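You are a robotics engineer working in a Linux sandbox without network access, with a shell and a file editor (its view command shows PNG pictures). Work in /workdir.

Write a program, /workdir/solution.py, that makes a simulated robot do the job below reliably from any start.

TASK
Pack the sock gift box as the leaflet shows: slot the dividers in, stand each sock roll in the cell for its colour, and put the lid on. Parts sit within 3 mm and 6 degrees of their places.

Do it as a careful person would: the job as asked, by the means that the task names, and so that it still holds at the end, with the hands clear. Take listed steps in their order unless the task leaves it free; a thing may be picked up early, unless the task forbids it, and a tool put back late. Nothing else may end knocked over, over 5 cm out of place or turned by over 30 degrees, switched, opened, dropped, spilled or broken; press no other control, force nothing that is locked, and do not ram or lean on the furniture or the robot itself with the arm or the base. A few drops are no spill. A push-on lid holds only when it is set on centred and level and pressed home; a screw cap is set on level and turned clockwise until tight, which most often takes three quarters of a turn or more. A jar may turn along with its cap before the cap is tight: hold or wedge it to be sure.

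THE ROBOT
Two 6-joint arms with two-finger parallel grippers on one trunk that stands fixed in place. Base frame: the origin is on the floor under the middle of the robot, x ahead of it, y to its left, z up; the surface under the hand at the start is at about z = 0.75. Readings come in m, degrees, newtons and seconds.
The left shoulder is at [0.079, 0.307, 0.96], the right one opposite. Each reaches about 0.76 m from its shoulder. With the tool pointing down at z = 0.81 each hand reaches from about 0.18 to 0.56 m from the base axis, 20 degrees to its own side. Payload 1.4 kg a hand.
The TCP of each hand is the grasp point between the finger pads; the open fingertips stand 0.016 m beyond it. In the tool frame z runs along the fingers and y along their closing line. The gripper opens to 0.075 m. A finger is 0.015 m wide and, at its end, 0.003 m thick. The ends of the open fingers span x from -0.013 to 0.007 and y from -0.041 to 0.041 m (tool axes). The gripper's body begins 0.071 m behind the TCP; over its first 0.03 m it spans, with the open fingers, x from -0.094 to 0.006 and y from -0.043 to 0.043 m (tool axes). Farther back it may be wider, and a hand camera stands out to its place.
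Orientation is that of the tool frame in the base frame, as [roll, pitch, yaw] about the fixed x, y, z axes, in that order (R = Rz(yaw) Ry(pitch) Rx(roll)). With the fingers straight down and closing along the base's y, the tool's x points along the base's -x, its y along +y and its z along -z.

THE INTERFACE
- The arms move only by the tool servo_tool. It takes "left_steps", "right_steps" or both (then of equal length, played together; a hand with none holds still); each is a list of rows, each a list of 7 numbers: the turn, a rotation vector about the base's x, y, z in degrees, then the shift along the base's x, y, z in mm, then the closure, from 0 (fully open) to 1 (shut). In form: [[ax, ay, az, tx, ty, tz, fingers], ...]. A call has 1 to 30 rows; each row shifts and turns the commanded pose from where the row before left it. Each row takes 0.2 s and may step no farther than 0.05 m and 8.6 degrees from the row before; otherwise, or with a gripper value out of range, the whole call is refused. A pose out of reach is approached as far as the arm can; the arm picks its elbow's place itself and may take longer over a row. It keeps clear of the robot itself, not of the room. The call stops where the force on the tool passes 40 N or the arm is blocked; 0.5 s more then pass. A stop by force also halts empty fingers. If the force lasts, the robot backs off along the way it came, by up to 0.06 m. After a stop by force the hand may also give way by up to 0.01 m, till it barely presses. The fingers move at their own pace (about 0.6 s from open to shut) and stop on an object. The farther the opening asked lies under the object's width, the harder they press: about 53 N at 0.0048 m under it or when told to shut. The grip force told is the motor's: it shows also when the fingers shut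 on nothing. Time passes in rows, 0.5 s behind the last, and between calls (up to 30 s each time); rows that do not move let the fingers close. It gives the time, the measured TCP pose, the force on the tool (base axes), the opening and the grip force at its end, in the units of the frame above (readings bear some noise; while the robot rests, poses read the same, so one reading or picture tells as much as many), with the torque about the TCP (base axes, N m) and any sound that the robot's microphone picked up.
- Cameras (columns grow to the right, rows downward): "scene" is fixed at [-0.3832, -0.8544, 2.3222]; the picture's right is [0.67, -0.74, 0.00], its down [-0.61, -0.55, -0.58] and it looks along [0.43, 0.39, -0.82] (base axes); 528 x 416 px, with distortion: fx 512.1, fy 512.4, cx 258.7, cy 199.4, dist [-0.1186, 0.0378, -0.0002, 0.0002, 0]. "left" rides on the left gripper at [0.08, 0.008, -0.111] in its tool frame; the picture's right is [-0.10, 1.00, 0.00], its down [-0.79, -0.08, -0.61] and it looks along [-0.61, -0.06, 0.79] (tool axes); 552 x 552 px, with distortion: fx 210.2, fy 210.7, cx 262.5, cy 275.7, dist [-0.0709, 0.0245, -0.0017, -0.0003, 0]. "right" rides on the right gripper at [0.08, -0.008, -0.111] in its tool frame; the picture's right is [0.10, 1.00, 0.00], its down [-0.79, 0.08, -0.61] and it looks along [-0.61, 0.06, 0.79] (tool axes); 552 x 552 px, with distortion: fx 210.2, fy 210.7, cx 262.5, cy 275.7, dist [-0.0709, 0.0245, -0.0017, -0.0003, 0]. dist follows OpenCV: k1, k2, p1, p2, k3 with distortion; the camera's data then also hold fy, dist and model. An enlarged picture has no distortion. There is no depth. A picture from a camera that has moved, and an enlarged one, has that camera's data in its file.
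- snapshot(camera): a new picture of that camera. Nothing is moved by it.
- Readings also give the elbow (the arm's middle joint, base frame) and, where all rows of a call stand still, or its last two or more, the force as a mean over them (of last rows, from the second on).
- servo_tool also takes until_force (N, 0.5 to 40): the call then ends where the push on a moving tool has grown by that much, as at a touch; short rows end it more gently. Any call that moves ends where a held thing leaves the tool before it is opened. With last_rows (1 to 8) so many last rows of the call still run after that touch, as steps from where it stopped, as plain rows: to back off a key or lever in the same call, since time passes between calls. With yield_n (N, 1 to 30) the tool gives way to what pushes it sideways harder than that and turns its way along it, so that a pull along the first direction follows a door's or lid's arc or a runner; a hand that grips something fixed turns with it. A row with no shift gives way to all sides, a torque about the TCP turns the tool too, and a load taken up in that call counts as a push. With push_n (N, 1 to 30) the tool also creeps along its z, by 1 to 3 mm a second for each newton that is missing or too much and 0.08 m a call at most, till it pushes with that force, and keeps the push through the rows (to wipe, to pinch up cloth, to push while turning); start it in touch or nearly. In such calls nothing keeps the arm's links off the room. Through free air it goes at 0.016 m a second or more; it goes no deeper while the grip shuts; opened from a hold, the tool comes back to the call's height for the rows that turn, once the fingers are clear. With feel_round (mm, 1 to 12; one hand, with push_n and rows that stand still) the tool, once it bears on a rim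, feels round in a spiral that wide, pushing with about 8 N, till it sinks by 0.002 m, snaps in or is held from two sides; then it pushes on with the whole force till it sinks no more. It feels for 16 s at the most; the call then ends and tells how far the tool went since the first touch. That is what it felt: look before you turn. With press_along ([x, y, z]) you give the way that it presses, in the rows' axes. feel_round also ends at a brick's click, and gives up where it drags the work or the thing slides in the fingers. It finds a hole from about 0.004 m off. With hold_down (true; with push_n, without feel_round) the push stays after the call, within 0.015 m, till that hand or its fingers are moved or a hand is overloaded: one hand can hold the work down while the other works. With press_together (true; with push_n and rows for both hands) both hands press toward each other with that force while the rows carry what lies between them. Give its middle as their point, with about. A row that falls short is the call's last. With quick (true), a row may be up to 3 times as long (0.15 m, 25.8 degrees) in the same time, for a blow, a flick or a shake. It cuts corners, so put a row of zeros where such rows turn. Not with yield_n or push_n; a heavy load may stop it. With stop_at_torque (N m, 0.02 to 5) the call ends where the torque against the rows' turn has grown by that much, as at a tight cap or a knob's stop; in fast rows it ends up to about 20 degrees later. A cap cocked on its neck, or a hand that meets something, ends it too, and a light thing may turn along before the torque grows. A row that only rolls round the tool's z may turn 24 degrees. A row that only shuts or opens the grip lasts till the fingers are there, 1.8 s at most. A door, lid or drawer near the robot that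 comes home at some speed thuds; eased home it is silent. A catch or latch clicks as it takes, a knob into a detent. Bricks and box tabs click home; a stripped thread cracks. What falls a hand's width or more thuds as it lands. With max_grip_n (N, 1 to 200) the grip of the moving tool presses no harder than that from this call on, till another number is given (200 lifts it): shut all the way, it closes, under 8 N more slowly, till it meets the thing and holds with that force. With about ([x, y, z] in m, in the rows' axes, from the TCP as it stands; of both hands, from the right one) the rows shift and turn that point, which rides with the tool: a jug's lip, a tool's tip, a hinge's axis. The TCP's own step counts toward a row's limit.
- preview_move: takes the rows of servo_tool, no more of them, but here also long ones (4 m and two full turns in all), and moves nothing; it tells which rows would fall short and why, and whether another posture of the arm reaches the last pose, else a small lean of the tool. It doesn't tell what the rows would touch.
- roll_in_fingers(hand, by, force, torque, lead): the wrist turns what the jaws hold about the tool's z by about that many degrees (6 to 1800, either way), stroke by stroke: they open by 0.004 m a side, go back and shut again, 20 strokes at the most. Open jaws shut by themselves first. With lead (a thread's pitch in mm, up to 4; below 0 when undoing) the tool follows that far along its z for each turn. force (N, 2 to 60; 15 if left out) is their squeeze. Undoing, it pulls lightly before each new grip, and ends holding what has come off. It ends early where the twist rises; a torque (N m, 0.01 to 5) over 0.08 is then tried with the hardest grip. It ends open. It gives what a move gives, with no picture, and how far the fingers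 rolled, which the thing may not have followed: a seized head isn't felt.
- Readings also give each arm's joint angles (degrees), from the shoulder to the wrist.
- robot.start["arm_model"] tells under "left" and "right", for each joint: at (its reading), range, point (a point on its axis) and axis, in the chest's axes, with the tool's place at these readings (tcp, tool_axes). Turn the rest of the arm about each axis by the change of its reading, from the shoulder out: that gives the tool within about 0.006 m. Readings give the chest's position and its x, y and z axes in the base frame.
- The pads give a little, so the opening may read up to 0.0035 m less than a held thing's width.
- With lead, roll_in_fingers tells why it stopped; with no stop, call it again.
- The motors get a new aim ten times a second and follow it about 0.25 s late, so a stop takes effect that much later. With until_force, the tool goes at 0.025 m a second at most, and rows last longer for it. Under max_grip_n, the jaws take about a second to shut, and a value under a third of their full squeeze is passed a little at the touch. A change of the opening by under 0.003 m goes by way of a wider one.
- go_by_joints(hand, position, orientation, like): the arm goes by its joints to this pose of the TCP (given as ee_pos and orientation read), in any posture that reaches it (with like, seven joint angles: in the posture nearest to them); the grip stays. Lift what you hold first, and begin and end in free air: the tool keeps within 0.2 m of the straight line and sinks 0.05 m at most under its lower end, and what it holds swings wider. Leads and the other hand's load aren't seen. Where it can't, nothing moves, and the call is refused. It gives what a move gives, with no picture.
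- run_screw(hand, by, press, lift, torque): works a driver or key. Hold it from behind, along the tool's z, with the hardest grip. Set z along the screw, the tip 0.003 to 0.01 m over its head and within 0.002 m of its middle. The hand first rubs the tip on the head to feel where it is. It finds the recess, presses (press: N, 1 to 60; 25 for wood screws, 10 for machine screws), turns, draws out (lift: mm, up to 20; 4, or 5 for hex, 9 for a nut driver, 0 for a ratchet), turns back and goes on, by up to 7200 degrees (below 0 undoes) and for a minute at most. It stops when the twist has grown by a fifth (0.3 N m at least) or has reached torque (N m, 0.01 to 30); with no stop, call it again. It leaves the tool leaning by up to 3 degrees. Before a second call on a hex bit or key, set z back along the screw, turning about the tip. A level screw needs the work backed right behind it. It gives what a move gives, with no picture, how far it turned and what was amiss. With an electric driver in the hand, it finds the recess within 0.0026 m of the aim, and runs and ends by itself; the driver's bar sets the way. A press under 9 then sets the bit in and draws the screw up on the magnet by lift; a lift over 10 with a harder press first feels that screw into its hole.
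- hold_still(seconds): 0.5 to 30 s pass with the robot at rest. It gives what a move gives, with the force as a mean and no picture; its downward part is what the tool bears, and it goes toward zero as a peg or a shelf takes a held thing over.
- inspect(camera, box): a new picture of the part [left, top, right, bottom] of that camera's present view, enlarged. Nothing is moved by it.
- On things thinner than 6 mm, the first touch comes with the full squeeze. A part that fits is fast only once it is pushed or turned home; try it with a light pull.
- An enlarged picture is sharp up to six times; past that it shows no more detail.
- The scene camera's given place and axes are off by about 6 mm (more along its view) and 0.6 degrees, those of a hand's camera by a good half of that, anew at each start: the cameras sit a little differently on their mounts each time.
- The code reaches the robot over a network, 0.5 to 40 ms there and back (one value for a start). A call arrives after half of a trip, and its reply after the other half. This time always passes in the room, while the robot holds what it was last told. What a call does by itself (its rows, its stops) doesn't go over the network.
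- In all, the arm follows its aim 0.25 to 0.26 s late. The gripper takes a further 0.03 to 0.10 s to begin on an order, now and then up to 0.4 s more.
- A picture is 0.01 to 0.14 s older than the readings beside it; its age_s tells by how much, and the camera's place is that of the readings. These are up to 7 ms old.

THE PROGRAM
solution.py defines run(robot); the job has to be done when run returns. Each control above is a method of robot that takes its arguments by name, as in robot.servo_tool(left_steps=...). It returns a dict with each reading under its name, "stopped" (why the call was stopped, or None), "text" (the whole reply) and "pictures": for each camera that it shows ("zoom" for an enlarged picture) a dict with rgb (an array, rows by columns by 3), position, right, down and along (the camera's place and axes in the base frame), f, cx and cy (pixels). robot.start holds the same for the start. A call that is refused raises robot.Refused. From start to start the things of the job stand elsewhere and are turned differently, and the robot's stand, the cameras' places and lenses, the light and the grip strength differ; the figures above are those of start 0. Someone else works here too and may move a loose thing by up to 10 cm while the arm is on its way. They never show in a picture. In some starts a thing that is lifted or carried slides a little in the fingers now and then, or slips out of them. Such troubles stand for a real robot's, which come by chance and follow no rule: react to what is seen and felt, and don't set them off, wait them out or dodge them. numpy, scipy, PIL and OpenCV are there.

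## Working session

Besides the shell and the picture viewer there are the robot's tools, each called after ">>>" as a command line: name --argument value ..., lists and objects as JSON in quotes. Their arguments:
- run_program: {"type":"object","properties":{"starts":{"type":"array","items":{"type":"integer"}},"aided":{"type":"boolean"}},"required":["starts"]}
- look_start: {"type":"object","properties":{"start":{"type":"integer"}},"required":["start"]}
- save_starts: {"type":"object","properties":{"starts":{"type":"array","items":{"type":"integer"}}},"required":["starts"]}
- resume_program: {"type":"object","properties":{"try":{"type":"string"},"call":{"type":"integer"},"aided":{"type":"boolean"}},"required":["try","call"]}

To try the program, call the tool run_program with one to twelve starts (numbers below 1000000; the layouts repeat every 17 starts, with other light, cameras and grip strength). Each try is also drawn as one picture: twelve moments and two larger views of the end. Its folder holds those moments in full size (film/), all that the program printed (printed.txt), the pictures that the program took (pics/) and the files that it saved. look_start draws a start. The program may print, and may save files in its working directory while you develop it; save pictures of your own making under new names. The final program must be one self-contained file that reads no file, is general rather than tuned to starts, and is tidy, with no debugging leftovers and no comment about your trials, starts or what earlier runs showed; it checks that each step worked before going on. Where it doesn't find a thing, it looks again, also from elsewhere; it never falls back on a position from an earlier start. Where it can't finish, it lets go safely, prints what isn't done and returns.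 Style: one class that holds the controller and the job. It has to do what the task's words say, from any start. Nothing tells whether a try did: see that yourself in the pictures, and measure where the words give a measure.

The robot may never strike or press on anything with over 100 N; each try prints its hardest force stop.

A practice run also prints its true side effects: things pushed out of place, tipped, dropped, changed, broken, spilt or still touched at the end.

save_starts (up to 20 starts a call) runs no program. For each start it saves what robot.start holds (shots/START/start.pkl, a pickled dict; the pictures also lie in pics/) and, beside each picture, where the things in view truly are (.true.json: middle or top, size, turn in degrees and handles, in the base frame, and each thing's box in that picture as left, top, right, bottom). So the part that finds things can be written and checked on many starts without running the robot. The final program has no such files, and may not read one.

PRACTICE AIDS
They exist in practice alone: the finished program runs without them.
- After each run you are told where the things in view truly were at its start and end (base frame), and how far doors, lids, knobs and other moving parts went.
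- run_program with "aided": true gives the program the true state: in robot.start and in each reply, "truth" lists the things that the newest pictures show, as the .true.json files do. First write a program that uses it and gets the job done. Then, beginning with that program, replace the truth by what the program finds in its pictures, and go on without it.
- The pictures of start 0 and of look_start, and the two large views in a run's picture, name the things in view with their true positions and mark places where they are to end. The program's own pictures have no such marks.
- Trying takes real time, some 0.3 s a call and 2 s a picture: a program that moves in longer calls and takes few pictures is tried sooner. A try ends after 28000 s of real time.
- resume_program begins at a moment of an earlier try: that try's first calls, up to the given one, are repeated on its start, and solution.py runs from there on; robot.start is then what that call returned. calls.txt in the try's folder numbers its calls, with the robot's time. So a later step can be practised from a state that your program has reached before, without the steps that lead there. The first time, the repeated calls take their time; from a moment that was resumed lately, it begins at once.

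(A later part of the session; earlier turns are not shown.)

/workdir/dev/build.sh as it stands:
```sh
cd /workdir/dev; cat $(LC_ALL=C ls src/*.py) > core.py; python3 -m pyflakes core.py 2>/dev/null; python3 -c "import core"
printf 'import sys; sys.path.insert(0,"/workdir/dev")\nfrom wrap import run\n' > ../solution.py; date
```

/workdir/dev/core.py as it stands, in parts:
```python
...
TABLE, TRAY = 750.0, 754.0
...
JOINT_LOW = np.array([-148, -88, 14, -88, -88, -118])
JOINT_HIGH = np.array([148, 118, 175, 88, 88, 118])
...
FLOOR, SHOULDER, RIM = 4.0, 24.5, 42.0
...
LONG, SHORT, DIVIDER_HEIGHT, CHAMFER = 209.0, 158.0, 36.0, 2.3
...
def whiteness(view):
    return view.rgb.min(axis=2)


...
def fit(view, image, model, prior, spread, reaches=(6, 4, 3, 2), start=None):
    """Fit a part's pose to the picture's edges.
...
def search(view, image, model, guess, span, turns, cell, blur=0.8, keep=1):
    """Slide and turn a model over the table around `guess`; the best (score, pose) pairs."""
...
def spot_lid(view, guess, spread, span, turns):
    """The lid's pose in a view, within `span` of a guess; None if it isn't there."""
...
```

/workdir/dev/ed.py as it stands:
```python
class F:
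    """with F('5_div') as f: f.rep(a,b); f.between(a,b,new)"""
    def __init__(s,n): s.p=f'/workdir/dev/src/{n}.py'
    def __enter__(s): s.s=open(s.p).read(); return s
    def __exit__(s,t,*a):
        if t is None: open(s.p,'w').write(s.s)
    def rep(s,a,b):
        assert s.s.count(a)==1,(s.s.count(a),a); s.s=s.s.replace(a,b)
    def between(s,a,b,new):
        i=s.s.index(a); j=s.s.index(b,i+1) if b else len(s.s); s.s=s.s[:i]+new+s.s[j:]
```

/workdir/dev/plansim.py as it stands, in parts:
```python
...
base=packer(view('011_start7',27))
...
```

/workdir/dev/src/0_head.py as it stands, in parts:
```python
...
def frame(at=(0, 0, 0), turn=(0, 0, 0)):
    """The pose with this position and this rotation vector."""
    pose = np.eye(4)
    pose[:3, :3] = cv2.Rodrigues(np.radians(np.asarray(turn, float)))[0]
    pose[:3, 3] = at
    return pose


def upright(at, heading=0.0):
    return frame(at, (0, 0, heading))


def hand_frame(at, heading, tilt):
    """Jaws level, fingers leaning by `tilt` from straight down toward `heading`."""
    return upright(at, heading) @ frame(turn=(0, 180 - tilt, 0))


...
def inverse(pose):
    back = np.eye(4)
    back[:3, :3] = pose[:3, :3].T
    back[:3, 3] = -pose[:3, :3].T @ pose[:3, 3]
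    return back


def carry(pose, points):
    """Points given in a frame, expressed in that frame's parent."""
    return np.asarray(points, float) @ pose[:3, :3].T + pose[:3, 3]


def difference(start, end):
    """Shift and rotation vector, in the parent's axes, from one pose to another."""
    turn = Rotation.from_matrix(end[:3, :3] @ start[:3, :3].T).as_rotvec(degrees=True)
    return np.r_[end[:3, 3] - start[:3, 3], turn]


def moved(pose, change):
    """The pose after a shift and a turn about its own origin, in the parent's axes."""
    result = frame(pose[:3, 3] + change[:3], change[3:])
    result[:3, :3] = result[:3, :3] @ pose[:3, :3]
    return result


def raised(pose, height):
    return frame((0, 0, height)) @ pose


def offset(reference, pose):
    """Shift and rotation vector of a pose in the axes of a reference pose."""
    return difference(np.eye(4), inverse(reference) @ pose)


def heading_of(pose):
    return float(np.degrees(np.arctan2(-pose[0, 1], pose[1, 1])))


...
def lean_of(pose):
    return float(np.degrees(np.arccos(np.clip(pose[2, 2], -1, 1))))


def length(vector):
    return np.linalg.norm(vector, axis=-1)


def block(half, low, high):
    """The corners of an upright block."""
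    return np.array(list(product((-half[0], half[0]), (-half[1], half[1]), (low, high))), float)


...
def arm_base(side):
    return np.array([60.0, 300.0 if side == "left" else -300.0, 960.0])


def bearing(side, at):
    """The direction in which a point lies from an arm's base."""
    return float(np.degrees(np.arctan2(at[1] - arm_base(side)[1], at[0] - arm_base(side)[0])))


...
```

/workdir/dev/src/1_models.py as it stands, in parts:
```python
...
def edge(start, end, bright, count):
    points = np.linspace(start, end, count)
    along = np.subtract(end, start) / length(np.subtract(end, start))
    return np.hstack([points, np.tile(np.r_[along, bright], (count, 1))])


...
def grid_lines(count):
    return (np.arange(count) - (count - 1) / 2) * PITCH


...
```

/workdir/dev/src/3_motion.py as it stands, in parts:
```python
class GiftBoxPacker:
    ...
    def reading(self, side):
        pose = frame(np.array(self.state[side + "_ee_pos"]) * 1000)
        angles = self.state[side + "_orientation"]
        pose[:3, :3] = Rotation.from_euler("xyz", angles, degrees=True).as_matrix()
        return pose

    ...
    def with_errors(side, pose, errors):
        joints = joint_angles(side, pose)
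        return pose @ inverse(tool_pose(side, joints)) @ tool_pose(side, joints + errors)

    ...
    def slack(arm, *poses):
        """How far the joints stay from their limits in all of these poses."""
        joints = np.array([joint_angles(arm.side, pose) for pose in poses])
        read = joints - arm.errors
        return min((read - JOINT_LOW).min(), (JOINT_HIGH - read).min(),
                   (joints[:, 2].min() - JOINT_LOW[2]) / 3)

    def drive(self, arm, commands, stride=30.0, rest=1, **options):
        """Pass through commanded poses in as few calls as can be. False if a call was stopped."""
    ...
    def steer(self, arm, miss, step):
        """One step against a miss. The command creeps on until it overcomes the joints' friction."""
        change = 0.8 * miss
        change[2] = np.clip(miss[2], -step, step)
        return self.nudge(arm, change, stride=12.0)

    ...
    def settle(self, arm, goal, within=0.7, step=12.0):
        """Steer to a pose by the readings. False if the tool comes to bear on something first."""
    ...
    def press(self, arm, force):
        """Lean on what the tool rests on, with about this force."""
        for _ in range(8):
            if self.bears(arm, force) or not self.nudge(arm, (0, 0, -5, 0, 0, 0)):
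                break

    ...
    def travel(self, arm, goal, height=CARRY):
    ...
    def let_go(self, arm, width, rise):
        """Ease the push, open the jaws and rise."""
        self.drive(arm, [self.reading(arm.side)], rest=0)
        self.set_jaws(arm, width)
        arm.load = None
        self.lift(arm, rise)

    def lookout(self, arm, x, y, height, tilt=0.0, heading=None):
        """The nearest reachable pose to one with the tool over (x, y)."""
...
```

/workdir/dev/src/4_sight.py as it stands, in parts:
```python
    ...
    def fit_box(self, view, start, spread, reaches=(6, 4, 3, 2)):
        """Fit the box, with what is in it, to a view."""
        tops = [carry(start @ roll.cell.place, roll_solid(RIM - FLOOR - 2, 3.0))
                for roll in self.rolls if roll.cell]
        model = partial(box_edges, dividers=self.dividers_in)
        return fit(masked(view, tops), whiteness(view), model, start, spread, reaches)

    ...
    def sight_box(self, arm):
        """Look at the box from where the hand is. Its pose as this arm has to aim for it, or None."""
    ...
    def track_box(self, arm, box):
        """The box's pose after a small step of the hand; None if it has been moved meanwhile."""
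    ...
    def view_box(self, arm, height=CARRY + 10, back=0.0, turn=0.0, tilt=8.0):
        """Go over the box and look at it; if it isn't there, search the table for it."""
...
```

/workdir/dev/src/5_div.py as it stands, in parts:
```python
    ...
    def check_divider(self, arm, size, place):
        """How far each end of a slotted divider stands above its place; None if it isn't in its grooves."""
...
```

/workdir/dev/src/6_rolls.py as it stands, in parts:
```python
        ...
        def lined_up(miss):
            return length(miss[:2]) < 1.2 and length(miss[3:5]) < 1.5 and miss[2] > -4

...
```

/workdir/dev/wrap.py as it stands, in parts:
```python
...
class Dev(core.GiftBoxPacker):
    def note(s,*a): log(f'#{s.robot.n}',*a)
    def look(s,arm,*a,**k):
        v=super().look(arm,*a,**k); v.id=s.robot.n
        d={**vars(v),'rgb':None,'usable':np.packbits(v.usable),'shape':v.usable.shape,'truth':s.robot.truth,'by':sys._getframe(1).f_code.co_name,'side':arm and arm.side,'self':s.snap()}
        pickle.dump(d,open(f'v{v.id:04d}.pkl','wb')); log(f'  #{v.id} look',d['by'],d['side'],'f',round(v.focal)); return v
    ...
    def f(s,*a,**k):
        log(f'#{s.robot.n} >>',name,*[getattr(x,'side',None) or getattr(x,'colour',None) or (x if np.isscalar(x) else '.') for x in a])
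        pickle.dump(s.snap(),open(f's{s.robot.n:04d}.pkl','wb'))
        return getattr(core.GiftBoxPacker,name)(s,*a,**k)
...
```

View /workdir/dev/a.png

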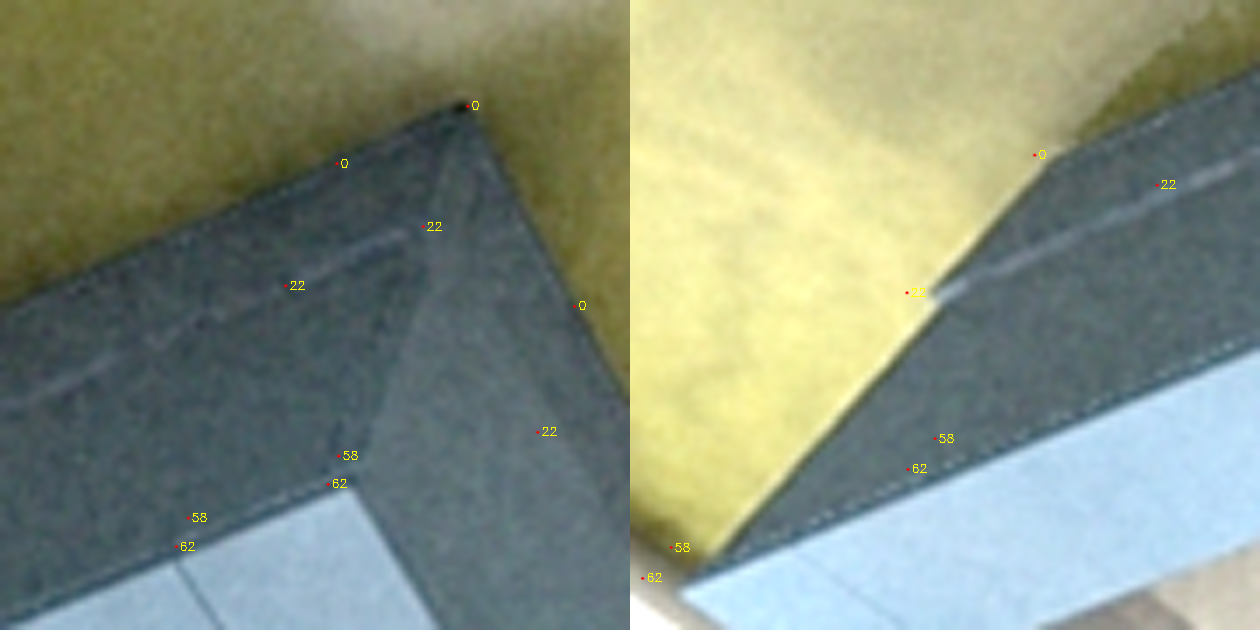

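```bash
cd /workdir/dev
cat > e.py <<'E'
from ed import F
with F('0_head') as f:
    f.rep('''FLOOR, SHOULDER, RIM = 4.0, 24.5, 42.0
BOX_INNER, BOX_RIM, BOX_OUTER = (76.5, 102.0), (82.3, 107.8), (86.5, 112.0)''','''FLOOR, SHOULDER, LINER, RIM = 4.0, 22.0, 40.0, 42.0
BOX_INNER, BOX_RIM, BOX_OUTER = (76.6, 102.1), (82.5, 108.0), (86.5, 112.0)
BEVEL = (2.0, 3.0)              # width and height of the slope on the rim's outside''')
    f.rep('ROLL_GRIP = 37.0                # lowest level of the fingers on a roll: just over the dividers','ROLL_GRIP = 39.0                # lowest level of the fingers on a roll: just over the rim')
    f.rep('= 41.0, 14.0, 24.0, 66.0','= 40.0, 14.0, 24.0, 66.0')
    f.rep('''JOINT_HIGH = np.array([148, 118, 175, 88, 88, 118])
''','''JOINT_HIGH = np.array([148, 118, 175, 88, 88, 118])
JOINT_GIVE = np.degrees(1e-3 / np.array([80, 80, 80, 10, 10, 10]))  # per N mm
''')
with F('1_models') as f:
    f.between('def box_outline','def divider_spans','''def slant_on(axis, sign, eye):
    """How far outside one of the box's walls the eye is, for each mm of its height."""
    return (sign * eye[axis] - BOX_RIM[axis]) / max(eye[2] - LINER, 1)


def box_outline(eye):
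    """Where the box's white ends: at the rim's top, at its bevel, or at the blue base."""
    rows = []
    for axis, sign in product((0, 1), (-1, 1)):
        at, slant = partial(on_wall, axis, sign), slant_on(axis, sign, eye)
        inset, drop = (BEVEL[0], 0) if slant < -BEVEL[0] / BEVEL[1] else (0, BEVEL[1])
        out, half, z = BOX_RIM[axis] - inset, BOX_RIM[1 - axis] - 4, SHOULDER if slant > 0.12 else RIM - drop
        rows.append(edge(at(out, -half, z), at(out, half, z), at(-1, 0, 0), 28))
    return np.vstack(rows)


def box_edges(eye, dividers=()):
    """Outline, rim, liner and grooves, and the tops of the dividers that are in."""
    rows = [box_outline(eye)]
    for axis, sign in product((0, 1), (-1, 1)):
        at, slant = partial(on_wall, axis, sign), slant_on(axis, sign, eye)
        out, half, inner = BOX_RIM[axis], BOX_RIM[1 - axis] - 4, BOX_INNER[axis]
        if slant > 0.12:
            rows.append(edge(at(out, -half, RIM - BEVEL[1]), at(out, half, RIM - BEVEL[1]), at(-1, 0, 0), 20))
        elif slant < -0.12:
            rows += [edge(at(inner, m - 18, LINER), at(inner, m + 18, LINER), at(1, 0, 0), 4)
                     for m in grid_lines(4 - axis)]
            for m, s in product(grid_lines(3 - axis), (-1, 1)):
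                if (axis, m) not in dividers:
                    rows.append(edge(at(inner, m + s * 1.9, 28), at(inner, m + s * 1.9, 35),
                                     at(0, s, 0), 2))
    for axis, place in dividers:
        s = 1 if eye[1 - axis] > place else -1
        at = partial(on_wall, 1 - axis, 1)
        rows += [edge(at(place + s * 1.5, m - 16, LINER), at(place + s * 1.5, m + 16, LINER),
                      at(-s, 0, 0), 4) for m in grid_lines(3 + axis)]
    return np.vstack(rows)


''')
with F('3_motion') as f:
    f.rep('''        """How far the joints stay from their limits in all of these poses."""
''','''        """How far the joints stay from their limits, and the camera from the arm's base, in these poses."""
''')
    f.rep('''        return min((read - JOINT_LOW).min(), (JOINT_HIGH - read).min(),
                   (joints[:, 2].min() - JOINT_LOW[2]) / 3)''','''        folded = min(length((pose @ arm.mount)[:3, 3] - arm_base(arm.side)) for pose in poses)
        return min((read - JOINT_LOW).min(), (JOINT_HIGH - read).min(),
                   (joints[:, 2].min() - JOINT_LOW[2]) / 3, (folded - 98) / 3)''')
    f.between('    def press(','    def within_reach','''    def press(self, arm, force):
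        """Lean straight down on what the tool rests on: each soft joint is wound up by its share."""
        rest = self.reading(arm.side)
        levers = np.degrees([self.with_errors(arm.side, rest, unit)[2, 3] - rest[2, 3] for unit in np.eye(6)])
        self.drive(arm, [self.with_errors(arm.side, rest, -force * levers * JOINT_GIVE)], stride=8.0)
        self.note("pressed", difference(rest, self.reading(arm.side)), self.state[arm.side + "_force"])
        self.drive(arm, [self.reading(arm.side)], stride=12.0)

''')
    f.rep('while height > 5:','while height > 6:'); f.rep('max(5, eased - 4)','max(6, eased - 4)')
    f.between('        inward = np.r_[(arm_base','    def park','''        outward = upright(at, bearing(arm.side, at))
        for shift, lean in sorted(product(range(-300, 151, 10), range(0, 41, 4)),
                                  key=lambda choice: abs(choice[0]) + 2.5 * abs(choice[1] - tilt)):
            pose = hand_frame(carry(outward, (shift, 0, 0)), heading, lean)
            if self.slack(arm, pose) > 6:
                break
        return pose

''')
with F('4_sight') as f:
    f.between('        image = whiteness(view)\n        if span > 20:','        self.note("box"','''        image = whiteness(view)
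        if span > 20:
            starts = [fit(view, image, box_outline, pose, spread, (16, 12, 8, 5)).pose for _, pose in
                      search(view, image, box_outline, guess, span, turns, 3.0, blur=1.3, keep=4)]
        else:
            model = partial(box_edges, dividers=self.dividers_in)
            starts = [guess, self.fit_box(view, guess, spread, (16, 12, 8)).pose,
                      search(view, image, model, guess, span, turns, 1.0, blur=1.2)[0][1]]
        best = max((self.fit_box(view, start, spread) for start in starts), key=weight_of)
        for _ in range(3):
            if best.support < 0.93:
                best = max(best, *(self.fit_box(view, best.pose @ frame(s * 4 * unit), spread, (9, 6, 4, 3, 2))
                                   for unit, s in product(np.eye(3), (-1, 1))), key=weight_of)
''')
    f.rep('''            self.steer(arm, difference(self.tool(arm), box @ aim), step)
''','''            self.steer(arm, difference(self.tool(arm), raised(box @ aim, -np.clip(miss[2], 0, 2.5))), step)
''')
with F('2_picture') as f:
    f.rep('''def plan_view(''','''def weight_of(found):
    return found.count * found.support


def plan_view(''')
with F('2b_rollsight') as f:
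    f.rep('''for start in starts),
               key=lambda f: f.count * f.support)''','for start in starts), key=weight_of)')
with F('5_div') as f:
    f.between('    def check_divider','    def push_down','''    def check_divider(self, arm, size, place):
        """How far each end of a slotted divider stands above its place; None if it isn't in its grooves.

        A doubtful view from one side is averaged with one from the other.
        """
        tool, views = self.tool(arm), []
        sides = [moved(raised(tool, 25), np.r_[s * 85 * tool[:3, 1], 0, 0, 0]) for s in (-1, 1)]
        for side in sorted(sides, key=lambda pose: length(pose[:2, 3] - self.box[:2, 3]) / 50
                           - min(self.slack(arm, pose), 8)):
            self.travel(arm, self.lookout(arm, *side[:2, 3], side[2, 3] - TABLE, 180 - lean_of(side),
                                          heading_of(side)), 100)
            box = self.sight_box(arm)
            box = self.view_box(arm) if box is None else box
            view = self.look(arm, carry(box @ place, block((size / 2, 10), 20, DIVIDER_HEIGHT + 10)))
            found = fit(view, whiteness(view), partial(divider_edges, size=size), box @ place,
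                        (0.5, 0.2, 4, 0.05, 2, 0.1), (6, 4, 2))
            self.note("seated", offset(box @ place, found.pose), found.support, found.count)
            if found.support > 0.35:
                views.append(carry(inverse(box @ place) @ found.pose, [(-size / 2, 0, 0), (size / 2, 0, 0)])[:, 2])
                if views[0].max() < 2:
                    break
        return np.mean(views, axis=0) if views else None

''')
with F('6_rolls') as f:
    f.between('        def lined_up(miss):\n            return length(miss[:2]) < 1.2','        for _ in range(5):','''        def lined_up(miss):
            return length(miss[:2]) < 1.8 and length(miss[3:5]) < 1.5 and miss[2] > -5

''')
    f.between('                self.settle(arm, raised(base @ aim, 6)','                    self.let_go(arm, 2 * ROLL','''                self.settle(arm, raised(base @ aim, 12), 3.0)
                closer = self.track_box(arm, base) if cell else None
                goal = (base if closer is None else closer) @ aim
                self.settle(arm, raised(goal, 1), 0.55, step=8.0)
                self.note("stood", difference(self.tool(arm), goal))
                if self.tool(arm)[2, 3] - goal[2, 3] < 6:
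''')
    f.rep('- 0.6 * miss[:2]','- 0.5 * miss[:2]')
    f.rep('RIM - 7 * bool(place.cell)','RIM - 5 * bool(place.cell)')
with F('7_lid') as f:
    f.rep('self.press(arm, 12)','self.press(arm, 8)'); f.rep('(0.6, 0.6, 1)), 12)','(0.6, 0.6, 1)), 8)')
    f.rep('''        lid = spot_lid(view, lid, (8, 8, 6, 4, 4, 3), 16, range(-8, 9, 2))''','''        lid = spot_lid(view, lid, (8, 8, 6, 4, 4, 3), 30, range(-8, 9, 2))''')
    f.rep('''            if lid is None or length(offset(place, lid)[:2]) > 5:''','''            if lid is None:''')
E
python3 e.py; bash build.sh; cat > ../solution.py <<'E'
import sys; sys.path.insert(0,"/workdir/dev")
from wrap import run
E
sed -n '/def put_roll/,/def judge_roll/p' src/6_rolls.py; python3 plansim.py 7 13 2>&1 | tail -30 | cut -c1-150
```

```text
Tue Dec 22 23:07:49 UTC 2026
    def put_roll(self, move, held):
        """Stand the held roll at its place and let go. False if it was lost on the way."""
        arm, cell = move.arm, move.place.cell

        def lined_up(miss):
            return length(miss[:2]) < 1.8 and length(miss[3:5]) < 1.5 and miss[2] > -5

        for _ in range(5):
            if cell:
                place = frame((*move.roll.correction, 0)) @ facing(cell.place, move.put - heading_of(self.box))
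                base = self.reach_box(arm, raised(place, 68) @ inverse(held), CARRY)
            else:
                place, base = facing(move.place.pose, move.put), np.eye(4)
                self.travel(arm, raised(place, 60) @ inverse(held))
            held = self.held_roll(arm, held)
            if held is None:
                return False
            aim = place @ inverse(held)
            base = self.guide(arm, base, raised(aim, 48), lined_up, 12.0) if cell else base
            if base is not None:
                self.settle(arm, raised(base @ aim, 12), 3.0)
                closer = self.track_box(arm, base) if cell else None
                goal = (base if closer is None else closer) @ aim
                self.settle(arm, raised(goal, 1), 0.55, step=8.0)
                self.note("stood", difference(self.tool(arm), goal))
                if self.tool(arm)[2, 3] - goal[2, 3] < 6:
                    self.let_go(arm, 2 * ROLL_RADIUS + 7, 45 + 1.5 * max(0, move.tilt - 40))
                    return True
            self.lift(arm, 40)
        raise RuntimeError(f"a {move.roll.colour} roll would not go down into its place")

    def judge_roll(self, roll, box, pose, within):
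7 [340.   0.] 10 3s L22(4) L22(4) L22(4) L36(3) L12(3) R22(4) L27(4) L22(4) L22(4) L22(3)
13 [ 490. -150.] 10 6s R36(3) L52(3) L48(3) R27(4) L40(3) L40(3) L32(4) L27(4) L22(4) L64(-0)
```

>>> run_program --starts '[18,19,21,23,24,25,27,30,32,33]' --aided true

```text
start 18: the program ran to its end; ended at 25 s after 19 calls; force stops 0; side effects: none; picture: runs/013_start18/film.png
truly, at the start (base frame, m): gift box middle [0.39, -0.2, 0.771], turned -90.0 degrees; long divider middle [0.44, -0.515, 0.772], turned -90.0 degrees; long divider middle [0.48, -0.515, 0.772], turned -90.0 degrees; short divider middle [0.32, -0.515, 0.772], turned -90.0 degrees; short divider middle [0.36, -0.515, 0.772], turned -90.0 degrees; short divider middle [0.4, -0.515, 0.772], turned -90.0 degrees; pink sock roll middle [0.606, 0.011, 0.776], turned -111.0 degrees; yellow sock roll middle [0.321, 0.084, 0.78], turned -56.0 degrees; green sock roll middle [0.481, 0.189, 0.78], turned 97.0 degrees; red sock roll middle [0.328, 0.22, 0.78], turned 18.0 degrees; blue sock roll middle [0.396, 0.149, 0.78], turned 55.0 degrees; grey sock roll middle [0.46, 0.009, 0.78], turned 92.0 degrees; grey sock roll middle [0.302, -0.041, 0.776], turned 165.0 degrees; blue sock roll middle [0.362, 0.356, 0.776], turned 152.0 degrees; red sock roll middle [0.459, 0.313, 0.776], turned 144.0 degrees; green sock roll middle [0.392, 0.081, 0.78], turned -120.0 degrees
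truly, at the end (base frame, m): gift box middle [0.39, -0.2, 0.771], turned -90.0 degrees; long divider middle [0.44, -0.515, 0.772], turned -90.0 degrees; long divider middle [0.48, -0.515, 0.772], turned -90.0 degrees; short divider middle [0.32, -0.515, 0.772], turned -90.0 degrees; short divider middle [0.36, -0.515, 0.772], turned -90.0 degrees; short divider middle [0.4, -0.515, 0.772], turned -90.0 degrees; pink sock roll middle [0.606, 0.011, 0.776], turned -111.0 degrees; yellow sock roll middle [0.321, 0.084, 0.78], turned -56.0 degrees; green sock roll middle [0.481, 0.189, 0.78], turned 97.0 degrees; red sock roll middle [0.328, 0.22, 0.78], turned 18.0 degrees; blue sock roll middle [0.396, 0.149, 0.78], turned 55.0 degrees; grey sock roll middle [0.46, 0.009, 0.78], turned 92.0 degrees; grey sock roll middle [0.302, -0.041, 0.776], turned 165.0 degrees; blue sock roll middle [0.362, 0.356, 0.776], turned 152.0 degrees; red sock roll middle [0.459, 0.313, 0.776], turned 144.0 degrees; green sock roll middle [0.392, 0.081, 0.78], turned -120.0 degrees
Stopped: the right camera can't make out its fingers. Not done: 5 dividers, 12 rolls and the lid.

start 19: the program ran to its end; ended at 882 s after 846 calls; force stops 0; side effects: none; picture: runs/013_start19/film.png
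truly, at the start (base frame, m): gift box middle [0.49, -0.1, 0.771], turned -90.0 degrees; long divider middle [0.54, -0.415, 0.772], turned -90.0 degrees; long divider middle [0.58, -0.415, 0.772], turned -90.0 degrees; short divider middle [0.42, -0.415, 0.772], turned -90.0 degrees; short divider middle [0.46, -0.415, 0.772], turned -90.0 degrees; short divider middle [0.5, -0.415, 0.772], turned -90.0 degrees; pink sock roll middle [0.5, 0.113, 0.78], turned -90.0 degrees; yellow sock roll middle [0.434, 0.423, 0.776], turned -87.0 degrees; green sock roll middle [0.571, 0.249, 0.78], turned -16.0 degrees; red sock roll middle [0.417, 0.287, 0.781], turned -157.0 degrees; blue sock roll middle [0.5, 0.249, 0.78], turned 58.0 degrees; grey sock roll middle [0.743, 0.061, 0.776], turned -64.0 degrees; grey sock roll middle [0.429, 0.113, 0.78], turned 132.0 degrees; blue sock roll middle [0.571, 0.317, 0.78], turned 169.0 degrees; red sock roll middle [0.552, 0.388, 0.776], turned -56.0 degrees; green sock roll middle [0.5, 0.181, 0.78], turned -117.0 degrees
truly, at the end (base frame, m): gift box middle [0.489, -0.102, 0.771], turned -89.0 degrees; long divider middle [0.463, -0.102, 0.772], turned 91.0 degrees; long divider middle [0.514, -0.102, 0.772], turned 91.0 degrees; short divider middle [0.488, -0.102, 0.772], turned 1.0 degrees; short divider middle [0.489, -0.153, 0.772], turned 1.0 degrees; short divider middle [0.488, -0.051, 0.772], turned -179.0 degrees; pink sock roll middle [0.537, -0.024, 0.78], turned -111.0 degrees; yellow sock roll middle [0.54, -0.074, 0.78], turned -152.0 degrees; green sock roll middle [0.435, -0.076, 0.78], turned -65.0 degrees; red sock roll middle [0.539, -0.18, 0.78], turned 168.0 degrees; blue sock roll middle [0.49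, -0.178, 0.78], turned 17.0 degrees; grey sock roll middle [0.743, 0.061, 0.776], turned -64.0 degrees; grey sock roll middle [0.488, -0.13, 0.78], turned 128.0 degrees; blue sock roll middle [0.488, -0.025, 0.78], turned 131.0 degrees; red sock roll middle [0.438, -0.027, 0.78], turned -106.0 degrees; green sock roll middle [0.539, -0.126, 0.78], turned -143.0 degrees
Stopped: the remaining rolls are out of the hands' reach. Not done: 0 dividers, 1 rolls and the lid.

start 21: the program ran to its end; ended at 1336 s after 1436 calls; force stops 0; side effects: none; picture: runs/013_start21/film.png
truly, at the start (base frame, m): gift box middle [0.44, -0.1, 0.771], turned -90.0 degrees; long divider middle [0.49, -0.415, 0.772], turned -90.0 degrees; long divider middle [0.53, -0.415, 0.772], turned -90.0 degrees; short divider middle [0.37, -0.415, 0.772], turned -90.0 degrees; short divider middle [0.41, -0.415, 0.772], turned -90.0 degrees; short divider middle [0.45, -0.415, 0.772], turned -90.0 degrees; pink sock roll middle [0.45, 0.113, 0.78], turned -90.0 degrees; yellow sock roll middle [0.379, 0.181, 0.78], turned -53.0 degrees; green sock roll middle [0.4, 0.389, 0.776], turned -56.0 degrees; red sock roll middle [0.545, 0.384, 0.776], turned 105.0 degrees; blue sock roll middle [0.48, 0.387, 0.776], turned -10.0 degrees; grey sock roll middle [0.652, 0.086, 0.776], turned 79.0 degrees; grey sock roll middle [0.379, 0.113, 0.78], turned 132.0 degrees; blue sock roll middle [0.482, 0.248, 0.78], turned 166.0 degrees; red sock roll middle [0.379, 0.249, 0.78], turned -154.0 degrees; green sock roll middle [0.45, 0.181, 0.78], turned -117.0 degrees
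truly, at the end (base frame, m): gift box middle [0.433, -0.098, 0.771], turned -88.0 degrees; long divider middle [0.458, -0.098, 0.772], turned 92.0 degrees; long divider middle [0.407, -0.099, 0.772], turned 92.0 degrees; short divider middle [0.431, -0.047, 0.772], turned 2.0 degrees; short divider middle [0.433, -0.098, 0.772], turned 2.0 degrees; short divider middle [0.434, -0.149, 0.772], turned 2.0 degrees; pink sock roll middle [0.478, -0.02, 0.78], turned -102.0 degrees; yellow sock roll middle [0.381, -0.126, 0.78], turned -72.0 degrees; green sock roll middle [0.483, -0.121, 0.78], turned -113.0 degrees; red sock roll middle [0.379, -0.021, 0.78], turned 56.0 degrees; blue sock roll middle [0.435, -0.175, 0.78], turned -71.0 degrees; grey sock roll middle [0.431, -0.072, 0.78], turned 57.0 degrees; grey sock roll middle [0.432, -0.124, 0.78], turned 115.0 degrees; blue sock roll middle [0.429, -0.022, 0.78], turned 126.0 degrees; red sock roll middle [0.485, -0.175, 0.78], turned 170.0 degrees; green sock roll middle [0.381, -0.074, 0.78], turned -147.0 degrees
The gift box is packed and closed.

start 23: the program ran to its end; ended at 995 s after 1078 calls; force stops 0; side effects: none; picture: runs/013_start23/film.png
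truly, at the start (base frame, m): gift box middle [0.49, -0.15, 0.771], turned -90.0 degrees; long divider middle [0.54, -0.465, 0.772], turned -90.0 degrees; long divider middle [0.58, -0.465, 0.772], turned -90.0 degrees; short divider middle [0.42, -0.465, 0.772], turned -90.0 degrees; short divider middle [0.46, -0.465, 0.772], turned -90.0 degrees; short divider middle [0.5, -0.465, 0.772], turned -90.0 degrees; pink sock roll middle [0.584, 0.399, 0.776], turned 176.0 degrees; yellow sock roll middle [0.429, 0.131, 0.78], turned -53.0 degrees; green sock roll middle [0.501, 0.271, 0.78], turned 150.0 degrees; red sock roll middle [0.429, 0.267, 0.78], turned 21.0 degrees; blue sock roll middle [0.5, 0.199, 0.78], turned 58.0 degrees; grey sock roll middle [0.571, 0.063, 0.78], turned 95.0 degrees; grey sock roll middle [0.376, 0.006, 0.776], turned -167.0 degrees; blue sock roll middle [0.484, 0.34, 0.776], turned 149.0 degrees; red sock roll middle [0.729, 0.029, 0.776], turned 47.0 degrees; green sock roll middle [0.5, 0.131, 0.78], turned -117.0 degrees
truly, at the end (base frame, m): gift box middle [0.491, -0.159, 0.771], turned -91.0 degrees; long divider middle [0.466, -0.158, 0.772], turned 89.0 degrees; long divider middle [0.517, -0.159, 0.772], turned 89.0 degrees; short divider middle [0.492, -0.159, 0.772], turned -1.0 degrees; short divider middle [0.492, -0.107, 0.772], turned -1.0 degrees; short divider middle [0.49, -0.21, 0.772], turned -1.0 degrees; pink sock roll middle [0.544, -0.082, 0.78], turned 117.0 degrees; yellow sock roll middle [0.541, -0.136, 0.78], turned -57.0 degrees; green sock roll middle [0.438, -0.131, 0.78], turned 105.0 degrees; red sock roll middle [0.541, -0.236, 0.78], turned -29.0 degrees; blue sock roll middle [0.488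, -0.237, 0.78], turned 17.0 degrees; grey sock roll middle [0.491, -0.132, 0.78], turned 75.0 degrees; grey sock roll middle [0.49, -0.186, 0.78], turned -175.0 degrees; blue sock roll middle [0.492, -0.081, 0.78], turned 102.0 degrees; red sock roll middle [0.729, 0.029, 0.776], turned 47.0 degrees; green sock roll middle [0.541, -0.184, 0.78], turned -142.0 degrees
Stopped: the rolls don't stay in their places. Not done: 0 dividers, 1 rolls and the lid.

start 24: the program ran to its end; ended at 1012 s after 1067 calls; force stops 0; side effects: none; picture: runs/013_start24/film.png
truly, at the start (base frame, m): gift box middle [0.34, 0.0, 0.771], turned -90.0 degrees; long divider middle [0.39, -0.315, 0.772], turned -90.0 degrees; long divider middle [0.43, -0.315, 0.772], turned -90.0 degrees; short divider middle [0.27, -0.315, 0.772], turned -90.0 degrees; short divider middle [0.31, -0.315, 0.772], turned -90.0 degrees; short divider middle [0.35, -0.315, 0.772], turned -90.0 degrees; pink sock roll middle [0.61, 0.164, 0.776], turned -169.0 degrees; yellow sock roll middle [0.219, 0.347, 0.778], turned 61.0 degrees; green sock roll middle [0.361, 0.369, 0.78], turned -4.0 degrees; red sock roll middle [0.387, 0.526, 0.776], turned -139.0 degrees; blue sock roll middle [0.532, 0.154, 0.776], turned 167.0 degrees; grey sock roll middle [0.421, 0.213, 0.78], turned 95.0 degrees; grey sock roll middle [0.279, 0.213, 0.78], turned 132.0 degrees; blue sock roll middle [0.421, 0.417, 0.78], turned 169.0 degrees; red sock roll middle [0.304, 0.349, 0.78], turned 176.0 degrees; green sock roll middle [0.35, 0.281, 0.78], turned -117.0 degrees
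truly, at the end (base frame, m): gift box middle [0.337, 0.001, 0.771], turned -90.0 degrees; long divider middle [0.363, 0.001, 0.772], turned 90.0 degrees; long divider middle [0.311, 0.001, 0.772], turned 90.0 degrees; short divider middle [0.337, 0.001, 0.772], turned 0.0 degrees; short divider middle [0.337, 0.051, 0.772], turned -180.0 degrees; short divider middle [0.337, -0.051, 0.772], turned 0.0 degrees; pink sock roll middle [0.388, 0.078, 0.78], turned 149.0 degrees; yellow sock roll middle [0.285, -0.024, 0.78], turned -31.0 degrees; green sock roll middle [0.285, 0.026, 0.78], turned -57.0 degrees; red sock roll middle [0.388, -0.076, 0.78], turned 137.0 degrees; blue sock roll middle [0.336, 0.076, 0.78], turned 135.0 degrees; grey sock roll middle [0.336, 0.027, 0.78], turned 64.0 degrees; grey sock roll middle [0.336, -0.026, 0.78], turned 108.0 degrees; blue sock roll middle [0.336, -0.075, 0.78], turned 107.0 degrees; red sock roll middle [0.285, 0.077, 0.78], turned 98.0 degrees; green sock roll middle [0.388, -0.024, 0.78], turned -158.0 degrees
The gift box is packed and closed.

start 25: the program ran to its end; ended at 400 s after 412 calls; force stops 0; side effects: sock roll8 is still touched; picture: runs/013_start25/film.png
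truly, at the start (base frame, m): gift box middle [0.44, -0.15, 0.771], turned -90.0 degrees; long divider middle [0.49, -0.465, 0.772], turned -90.0 degrees; long divider middle [0.53, -0.465, 0.772], turned -90.0 degrees; short divider middle [0.37, -0.465, 0.772], turned -90.0 degrees; short divider middle [0.41, -0.465, 0.772], turned -90.0 degrees; short divider middle [0.45, -0.465, 0.772], turned -90.0 degrees; pink sock roll middle [0.45, 0.063, 0.78], turned -90.0 degrees; yellow sock roll middle [0.379, 0.131, 0.78], turned -53.0 degrees; green sock roll middle [0.521, 0.199, 0.78], turned -16.0 degrees; red sock roll middle [0.379, 0.267, 0.78], turned 21.0 degrees; blue sock roll middle [0.519, 0.356, 0.776], turned 92.0 degrees; grey sock roll middle [0.701, 0.01, 0.776], turned 2.0 degrees; grey sock roll middle [0.379, 0.063, 0.78], turned 132.0 degrees; blue sock roll middle [0.521, 0.267, 0.78], turned 169.0 degrees; red sock roll middle [0.449, 0.177, 0.78], turned -104.0 degrees; green sock roll middle [0.448, 0.4, 0.776], turned 178.0 degrees
truly, at the end (base frame, m): gift box middle [0.339, -0.103, 0.771], turned -86.0 degrees; long divider middle [0.364, -0.102, 0.772], turned 94.0 degrees; long divider middle [0.313, -0.105, 0.772], turned 94.0 degrees; short divider middle [0.339, -0.103, 0.772], turned 4.0 degrees; short divider middle [0.335, -0.053, 0.772], turned 4.0 degrees; short divider middle [0.342, -0.154, 0.772], turned 4.0 degrees; pink sock roll middle [0.45, 0.063, 0.78], turned -90.0 degrees; yellow sock roll middle [0.379, 0.131, 0.78], turned -53.0 degrees; green sock roll middle [0.521, 0.199, 0.78], turned -16.0 degrees; red sock roll middle [0.379, 0.267, 0.78], turned 21.0 degrees; blue sock roll middle [0.519, 0.356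, 0.776], turned 92.0 degrees; grey sock roll middle [0.701, 0.01, 0.776], turned 2.0 degrees; grey sock roll middle [0.379, 0.063, 0.78], turned 132.0 degrees; blue sock roll middle [0.521, 0.267, 0.78], turned 169.0 degrees; red sock roll middle [0.237, -0.509, 0.932], turned -150.0 degrees; green sock roll middle [0.448, 0.4, 0.776], turned 178.0 degrees
Stopped: no upright roll was found of: red. Not done: 0 dividers, 12 rolls and the lid.

start 27: the program ran to its end; ended at 41 s after 29 calls; force stops 0; side effects: none; picture: runs/013_start27/film.png
truly, at the start (base frame, m): gift box middle [0.39, -0.05, 0.771], turned -90.0 degrees; long divider middle [0.44, -0.365, 0.772], turned -90.0 degrees; long divider middle [0.48, -0.365, 0.772], turned -90.0 degrees; short divider middle [0.32, -0.365, 0.772], turned -90.0 degrees; short divider middle [0.36, -0.365, 0.772], turned -90.0 degrees; short divider middle [0.4, -0.365, 0.772], turned -90.0 degrees; pink sock roll middle [0.645, 0.131, 0.776], turned 75.0 degrees; yellow sock roll middle [0.319, 0.269, 0.78], turned 110.0 degrees; green sock roll middle [0.471, 0.299, 0.78], turned -16.0 degrees; red sock roll middle [0.329, 0.367, 0.78], turned 21.0 degrees; blue sock roll middle [0.385, 0.302, 0.78], turned 76.0 degrees; grey sock roll middle [0.471, 0.163, 0.78], turned 95.0 degrees; grey sock roll middle [0.329, 0.163, 0.78], turned 132.0 degrees; blue sock roll middle [0.471, 0.367, 0.78], turned 169.0 degrees; red sock roll middle [0.31, 0.435, 0.776], turned 163.0 degrees; green sock roll middle [0.4, 0.231, 0.78], turned -117.0 degrees
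truly, at the end (base frame, m): gift box middle [0.39, -0.05, 0.771], turned -90.0 degrees; long divider middle [0.44, -0.365, 0.772], turned -90.0 degrees; long divider middle [0.48, -0.365, 0.772], turned -90.0 degrees; short divider middle [0.32, -0.365, 0.772], turned -90.0 degrees; short divider middle [0.36, -0.365, 0.772], turned -90.0 degrees; short divider middle [0.4, -0.365, 0.772], turned -90.0 degrees; pink sock roll middle [0.645, 0.131, 0.776], turned 75.0 degrees; yellow sock roll middle [0.319, 0.269, 0.78], turned 110.0 degrees; green sock roll middle [0.471, 0.299, 0.78], turned -16.0 degrees; red sock roll middle [0.329, 0.367, 0.78], turned 21.0 degrees; blue sock roll middle [0.385, 0.302, 0.78], turned 76.0 degrees; grey sock roll middle [0.471, 0.163, 0.78], turned 95.0 degrees; grey sock roll middle [0.329, 0.163, 0.78], turned 132.0 degrees; blue sock roll middle [0.471, 0.367, 0.78], turned 169.0 degrees; red sock roll middle [0.31, 0.435, 0.776], turned 163.0 degrees; green sock roll middle [0.4, 0.231, 0.78], turned -117.0 degrees
Stopped: the left camera can't make out its fingers. Not done: 5 dividers, 12 rolls and the lid.

start 30: the program ran to its end; ended at 954 s after 934 calls; force stops 0; side effects: none; picture: runs/013_start30/film.png
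truly, at the start (base frame, m): gift box middle [0.49, -0.15, 0.771], turned -90.0 degrees; long divider middle [0.54, -0.465, 0.772], turned -90.0 degrees; long divider middle [0.58, -0.465, 0.772], turned -90.0 degrees; short divider middle [0.42, -0.465, 0.772], turned -90.0 degrees; short divider middle [0.46, -0.465, 0.772], turned -90.0 degrees; short divider middle [0.5, -0.465, 0.772], turned -90.0 degrees; pink sock roll middle [0.5, 0.063, 0.78], turned -90.0 degrees; yellow sock roll middle [0.429, 0.131, 0.78], turned -53.0 degrees; green sock roll middle [0.571, 0.199, 0.78], turned -16.0 degrees; red sock roll middle [0.497, 0.251, 0.78], turned -108.0 degrees; blue sock roll middle [0.379, 0.366, 0.776], turned -115.0 degrees; grey sock roll middle [0.571, 0.063, 0.78], turned 95.0 degrees; grey sock roll middle [0.429, 0.063, 0.78], turned 132.0 degrees; blue sock roll middle [0.571, 0.267, 0.78], turned 169.0 degrees; red sock roll middle [0.429, 0.199, 0.78], turned -154.0 degrees; green sock roll middle [0.741, 0.009, 0.776], turned 110.0 degrees
truly, at the end (base frame, m): gift box middle [0.444, -0.103, 0.771], turned -90.0 degrees; long divider middle [0.419, -0.103, 0.772], turned 90.0 degrees; long divider middle [0.469, -0.103, 0.772], turned 90.0 degrees; short divider middle [0.444, -0.103, 0.772], turned 0.0 degrees; short divider middle [0.444, -0.052, 0.772], turned 0.0 degrees; short divider middle [0.444, -0.154, 0.772], turned 0.0 degrees; pink sock roll middle [0.494, -0.026, 0.78], turned -109.0 degrees; yellow sock roll middle [0.392, -0.128, 0.78], turned -70.0 degrees; green sock roll middle [0.494, -0.126, 0.78], turned -50.0 degrees; red sock roll middle [0.493, -0.18, 0.78], turned -149.0 degrees; blue sock roll middle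 [0.443, -0.179, 0.78], turned -169.0 degrees; grey sock roll middle [0.443, -0.076, 0.78], turned 75.0 degrees; grey sock roll middle [0.443, -0.127, 0.78], turned 118.0 degrees; blue sock roll middle [0.571, 0.267, 0.78], turned 169.0 degrees; red sock roll middle [0.429, 0.199, 0.78], turned -154.0 degrees; green sock roll middle [0.741, 0.009, 0.776], turned 110.0 degrees
Stopped: the rolls don't stay in their places. Not done: 0 dividers, 3 rolls and the lid.

start 32: the program ran to its end; ended at 949 s after 948 calls; force stops 0; side effects: none; picture: runs/013_start32/film.png
truly, at the start (base frame, m): gift box middle [0.34, -0.1, 0.771], turned -90.0 degrees; long divider middle [0.39, -0.415, 0.772], turned -90.0 degrees; long divider middle [0.43, -0.415, 0.772], turned -90.0 degrees; short divider middle [0.27, -0.415, 0.772], turned -90.0 degrees; short divider middle [0.31, -0.415, 0.772], turned -90.0 degrees; short divider middle [0.35, -0.415, 0.772], turned -90.0 degrees; pink sock roll middle [0.408, 0.451, 0.776], turned -94.0 degrees; yellow sock roll middle [0.279, 0.181, 0.78], turned -53.0 degrees; green sock roll middle [0.588, 0.06, 0.776], turned -13.0 degrees; red sock roll middle [0.294, 0.385, 0.776], turned -3.0 degrees; blue sock roll middle [0.35, 0.249, 0.78], turned 58.0 degrees; grey sock roll middle [0.381, 0.384, 0.776], turned 76.0 degrees; grey sock roll middle [0.279, 0.113, 0.78], turned 132.0 degrees; blue sock roll middle [0.421, 0.317, 0.78], turned 169.0 degrees; red sock roll middle [0.279, 0.249, 0.78], turned -154.0 degrees; green sock roll middle [0.35, 0.181, 0.78], turned -117.0 degrees
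truly, at the end (base frame, m): gift box middle [0.339, -0.095, 0.771], turned -90.0 degrees; long divider middle [0.364, -0.095, 0.772], turned 90.0 degrees; long divider middle [0.313, -0.096, 0.772], turned 90.0 degrees; short divider middle [0.339, -0.095, 0.772], turned 0.0 degrees; short divider middle [0.338, -0.045, 0.772], turned 0.0 degrees; short divider middle [0.338, -0.147, 0.772], turned 0.0 degrees; pink sock roll middle [0.387, -0.019, 0.78], turned -171.0 degrees; yellow sock roll middle [0.286, -0.122, 0.78], turned -80.0 degrees; green sock roll middle [0.286, -0.07, 0.78], turned -36.0 degrees; red sock roll middle [0.388, -0.17, 0.78], turned -88.0 degrees; blue sock roll middle [0.337, -0.172, 0.78], turned 31.0 degrees; grey sock roll middle [0.337, -0.121, 0.78], turned 15.0 degrees; grey sock roll middle [0.337, -0.072, 0.78], turned 109.0 degrees; blue sock roll middle [0.337, -0.021, 0.78], turned 118.0 degrees; red sock roll middle [0.287, -0.018, 0.78], turned -163.0 degrees; green sock roll middle [0.389, -0.12, 0.78], turned -147.0 degrees
The gift box is packed and closed.

start 33: the program ran to its end; ended at 1008 s after 1016 calls; force stops 0; side effects: none; picture: runs/013_start33/film.png
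truly, at the start (base frame, m): gift box middle [0.34, -0.05, 0.771], turned -90.0 degrees; long divider middle [0.39, -0.365, 0.772], turned -90.0 degrees; long divider middle [0.43, -0.365, 0.772], turned -90.0 degrees; short divider middle [0.27, -0.365, 0.772], turned -90.0 degrees; short divider middle [0.31, -0.365, 0.772], turned -90.0 degrees; short divider middle [0.35, -0.365, 0.772], turned -90.0 degrees; pink sock roll middle [0.35, 0.163, 0.78], turned -90.0 degrees; yellow sock roll middle [0.267, 0.267, 0.781], turned -82.0 degrees; green sock roll middle [0.421, 0.299, 0.78], turned -16.0 degrees; red sock roll middle [0.327, 0.467, 0.776], turned -39.0 degrees; blue sock roll middle [0.418, 0.432, 0.776], turned -164.0 degrees; grey sock roll middle [0.546, 0.103, 0.776], turned 35.0 degrees; grey sock roll middle [0.279, 0.163, 0.78], turned 132.0 degrees; blue sock roll middle [0.421, 0.367, 0.78], turned 169.0 degrees; red sock roll middle [0.242, 0.438, 0.776], turned 30.0 degrees; green sock roll middle [0.35, 0.231, 0.78], turned -117.0 degrees
truly, at the end (base frame, m): gift box middle [0.343, -0.049, 0.771], turned -90.0 degrees; long divider middle [0.369, -0.049, 0.772], turned 90.0 degrees; long divider middle [0.317, -0.048, 0.772], turned 90.0 degrees; short divider middle [0.344, 0.003, 0.772], turned 0.0 degrees; short divider middle [0.343, -0.1, 0.772], turned -1.0 degrees; short divider middle [0.343, -0.048, 0.772], turned 0.0 degrees; pink sock roll middle [0.394, 0.028, 0.78], turned -115.0 degrees; yellow sock roll middle [0.291, -0.072, 0.78], turned -85.0 degrees; green sock roll middle [0.292, -0.022, 0.78], turned -58.0 degrees; red sock roll middle [0.393, -0.124, 0.78], turned -121.0 degrees; blue sock roll middle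 [0.342, -0.125, 0.78], turned 130.0 degrees; grey sock roll middle [0.342, -0.022, 0.78], turned 9.0 degrees; grey sock roll middle [0.343, -0.075, 0.78], turned 105.0 degrees; blue sock roll middle [0.342, 0.028, 0.78], turned 116.0 degrees; red sock roll middle [0.292, 0.029, 0.78], turned -89.0 degrees; green sock roll middle [0.394, -0.073, 0.78], turned -151.0 degrees
The gift box is packed and closed.
```

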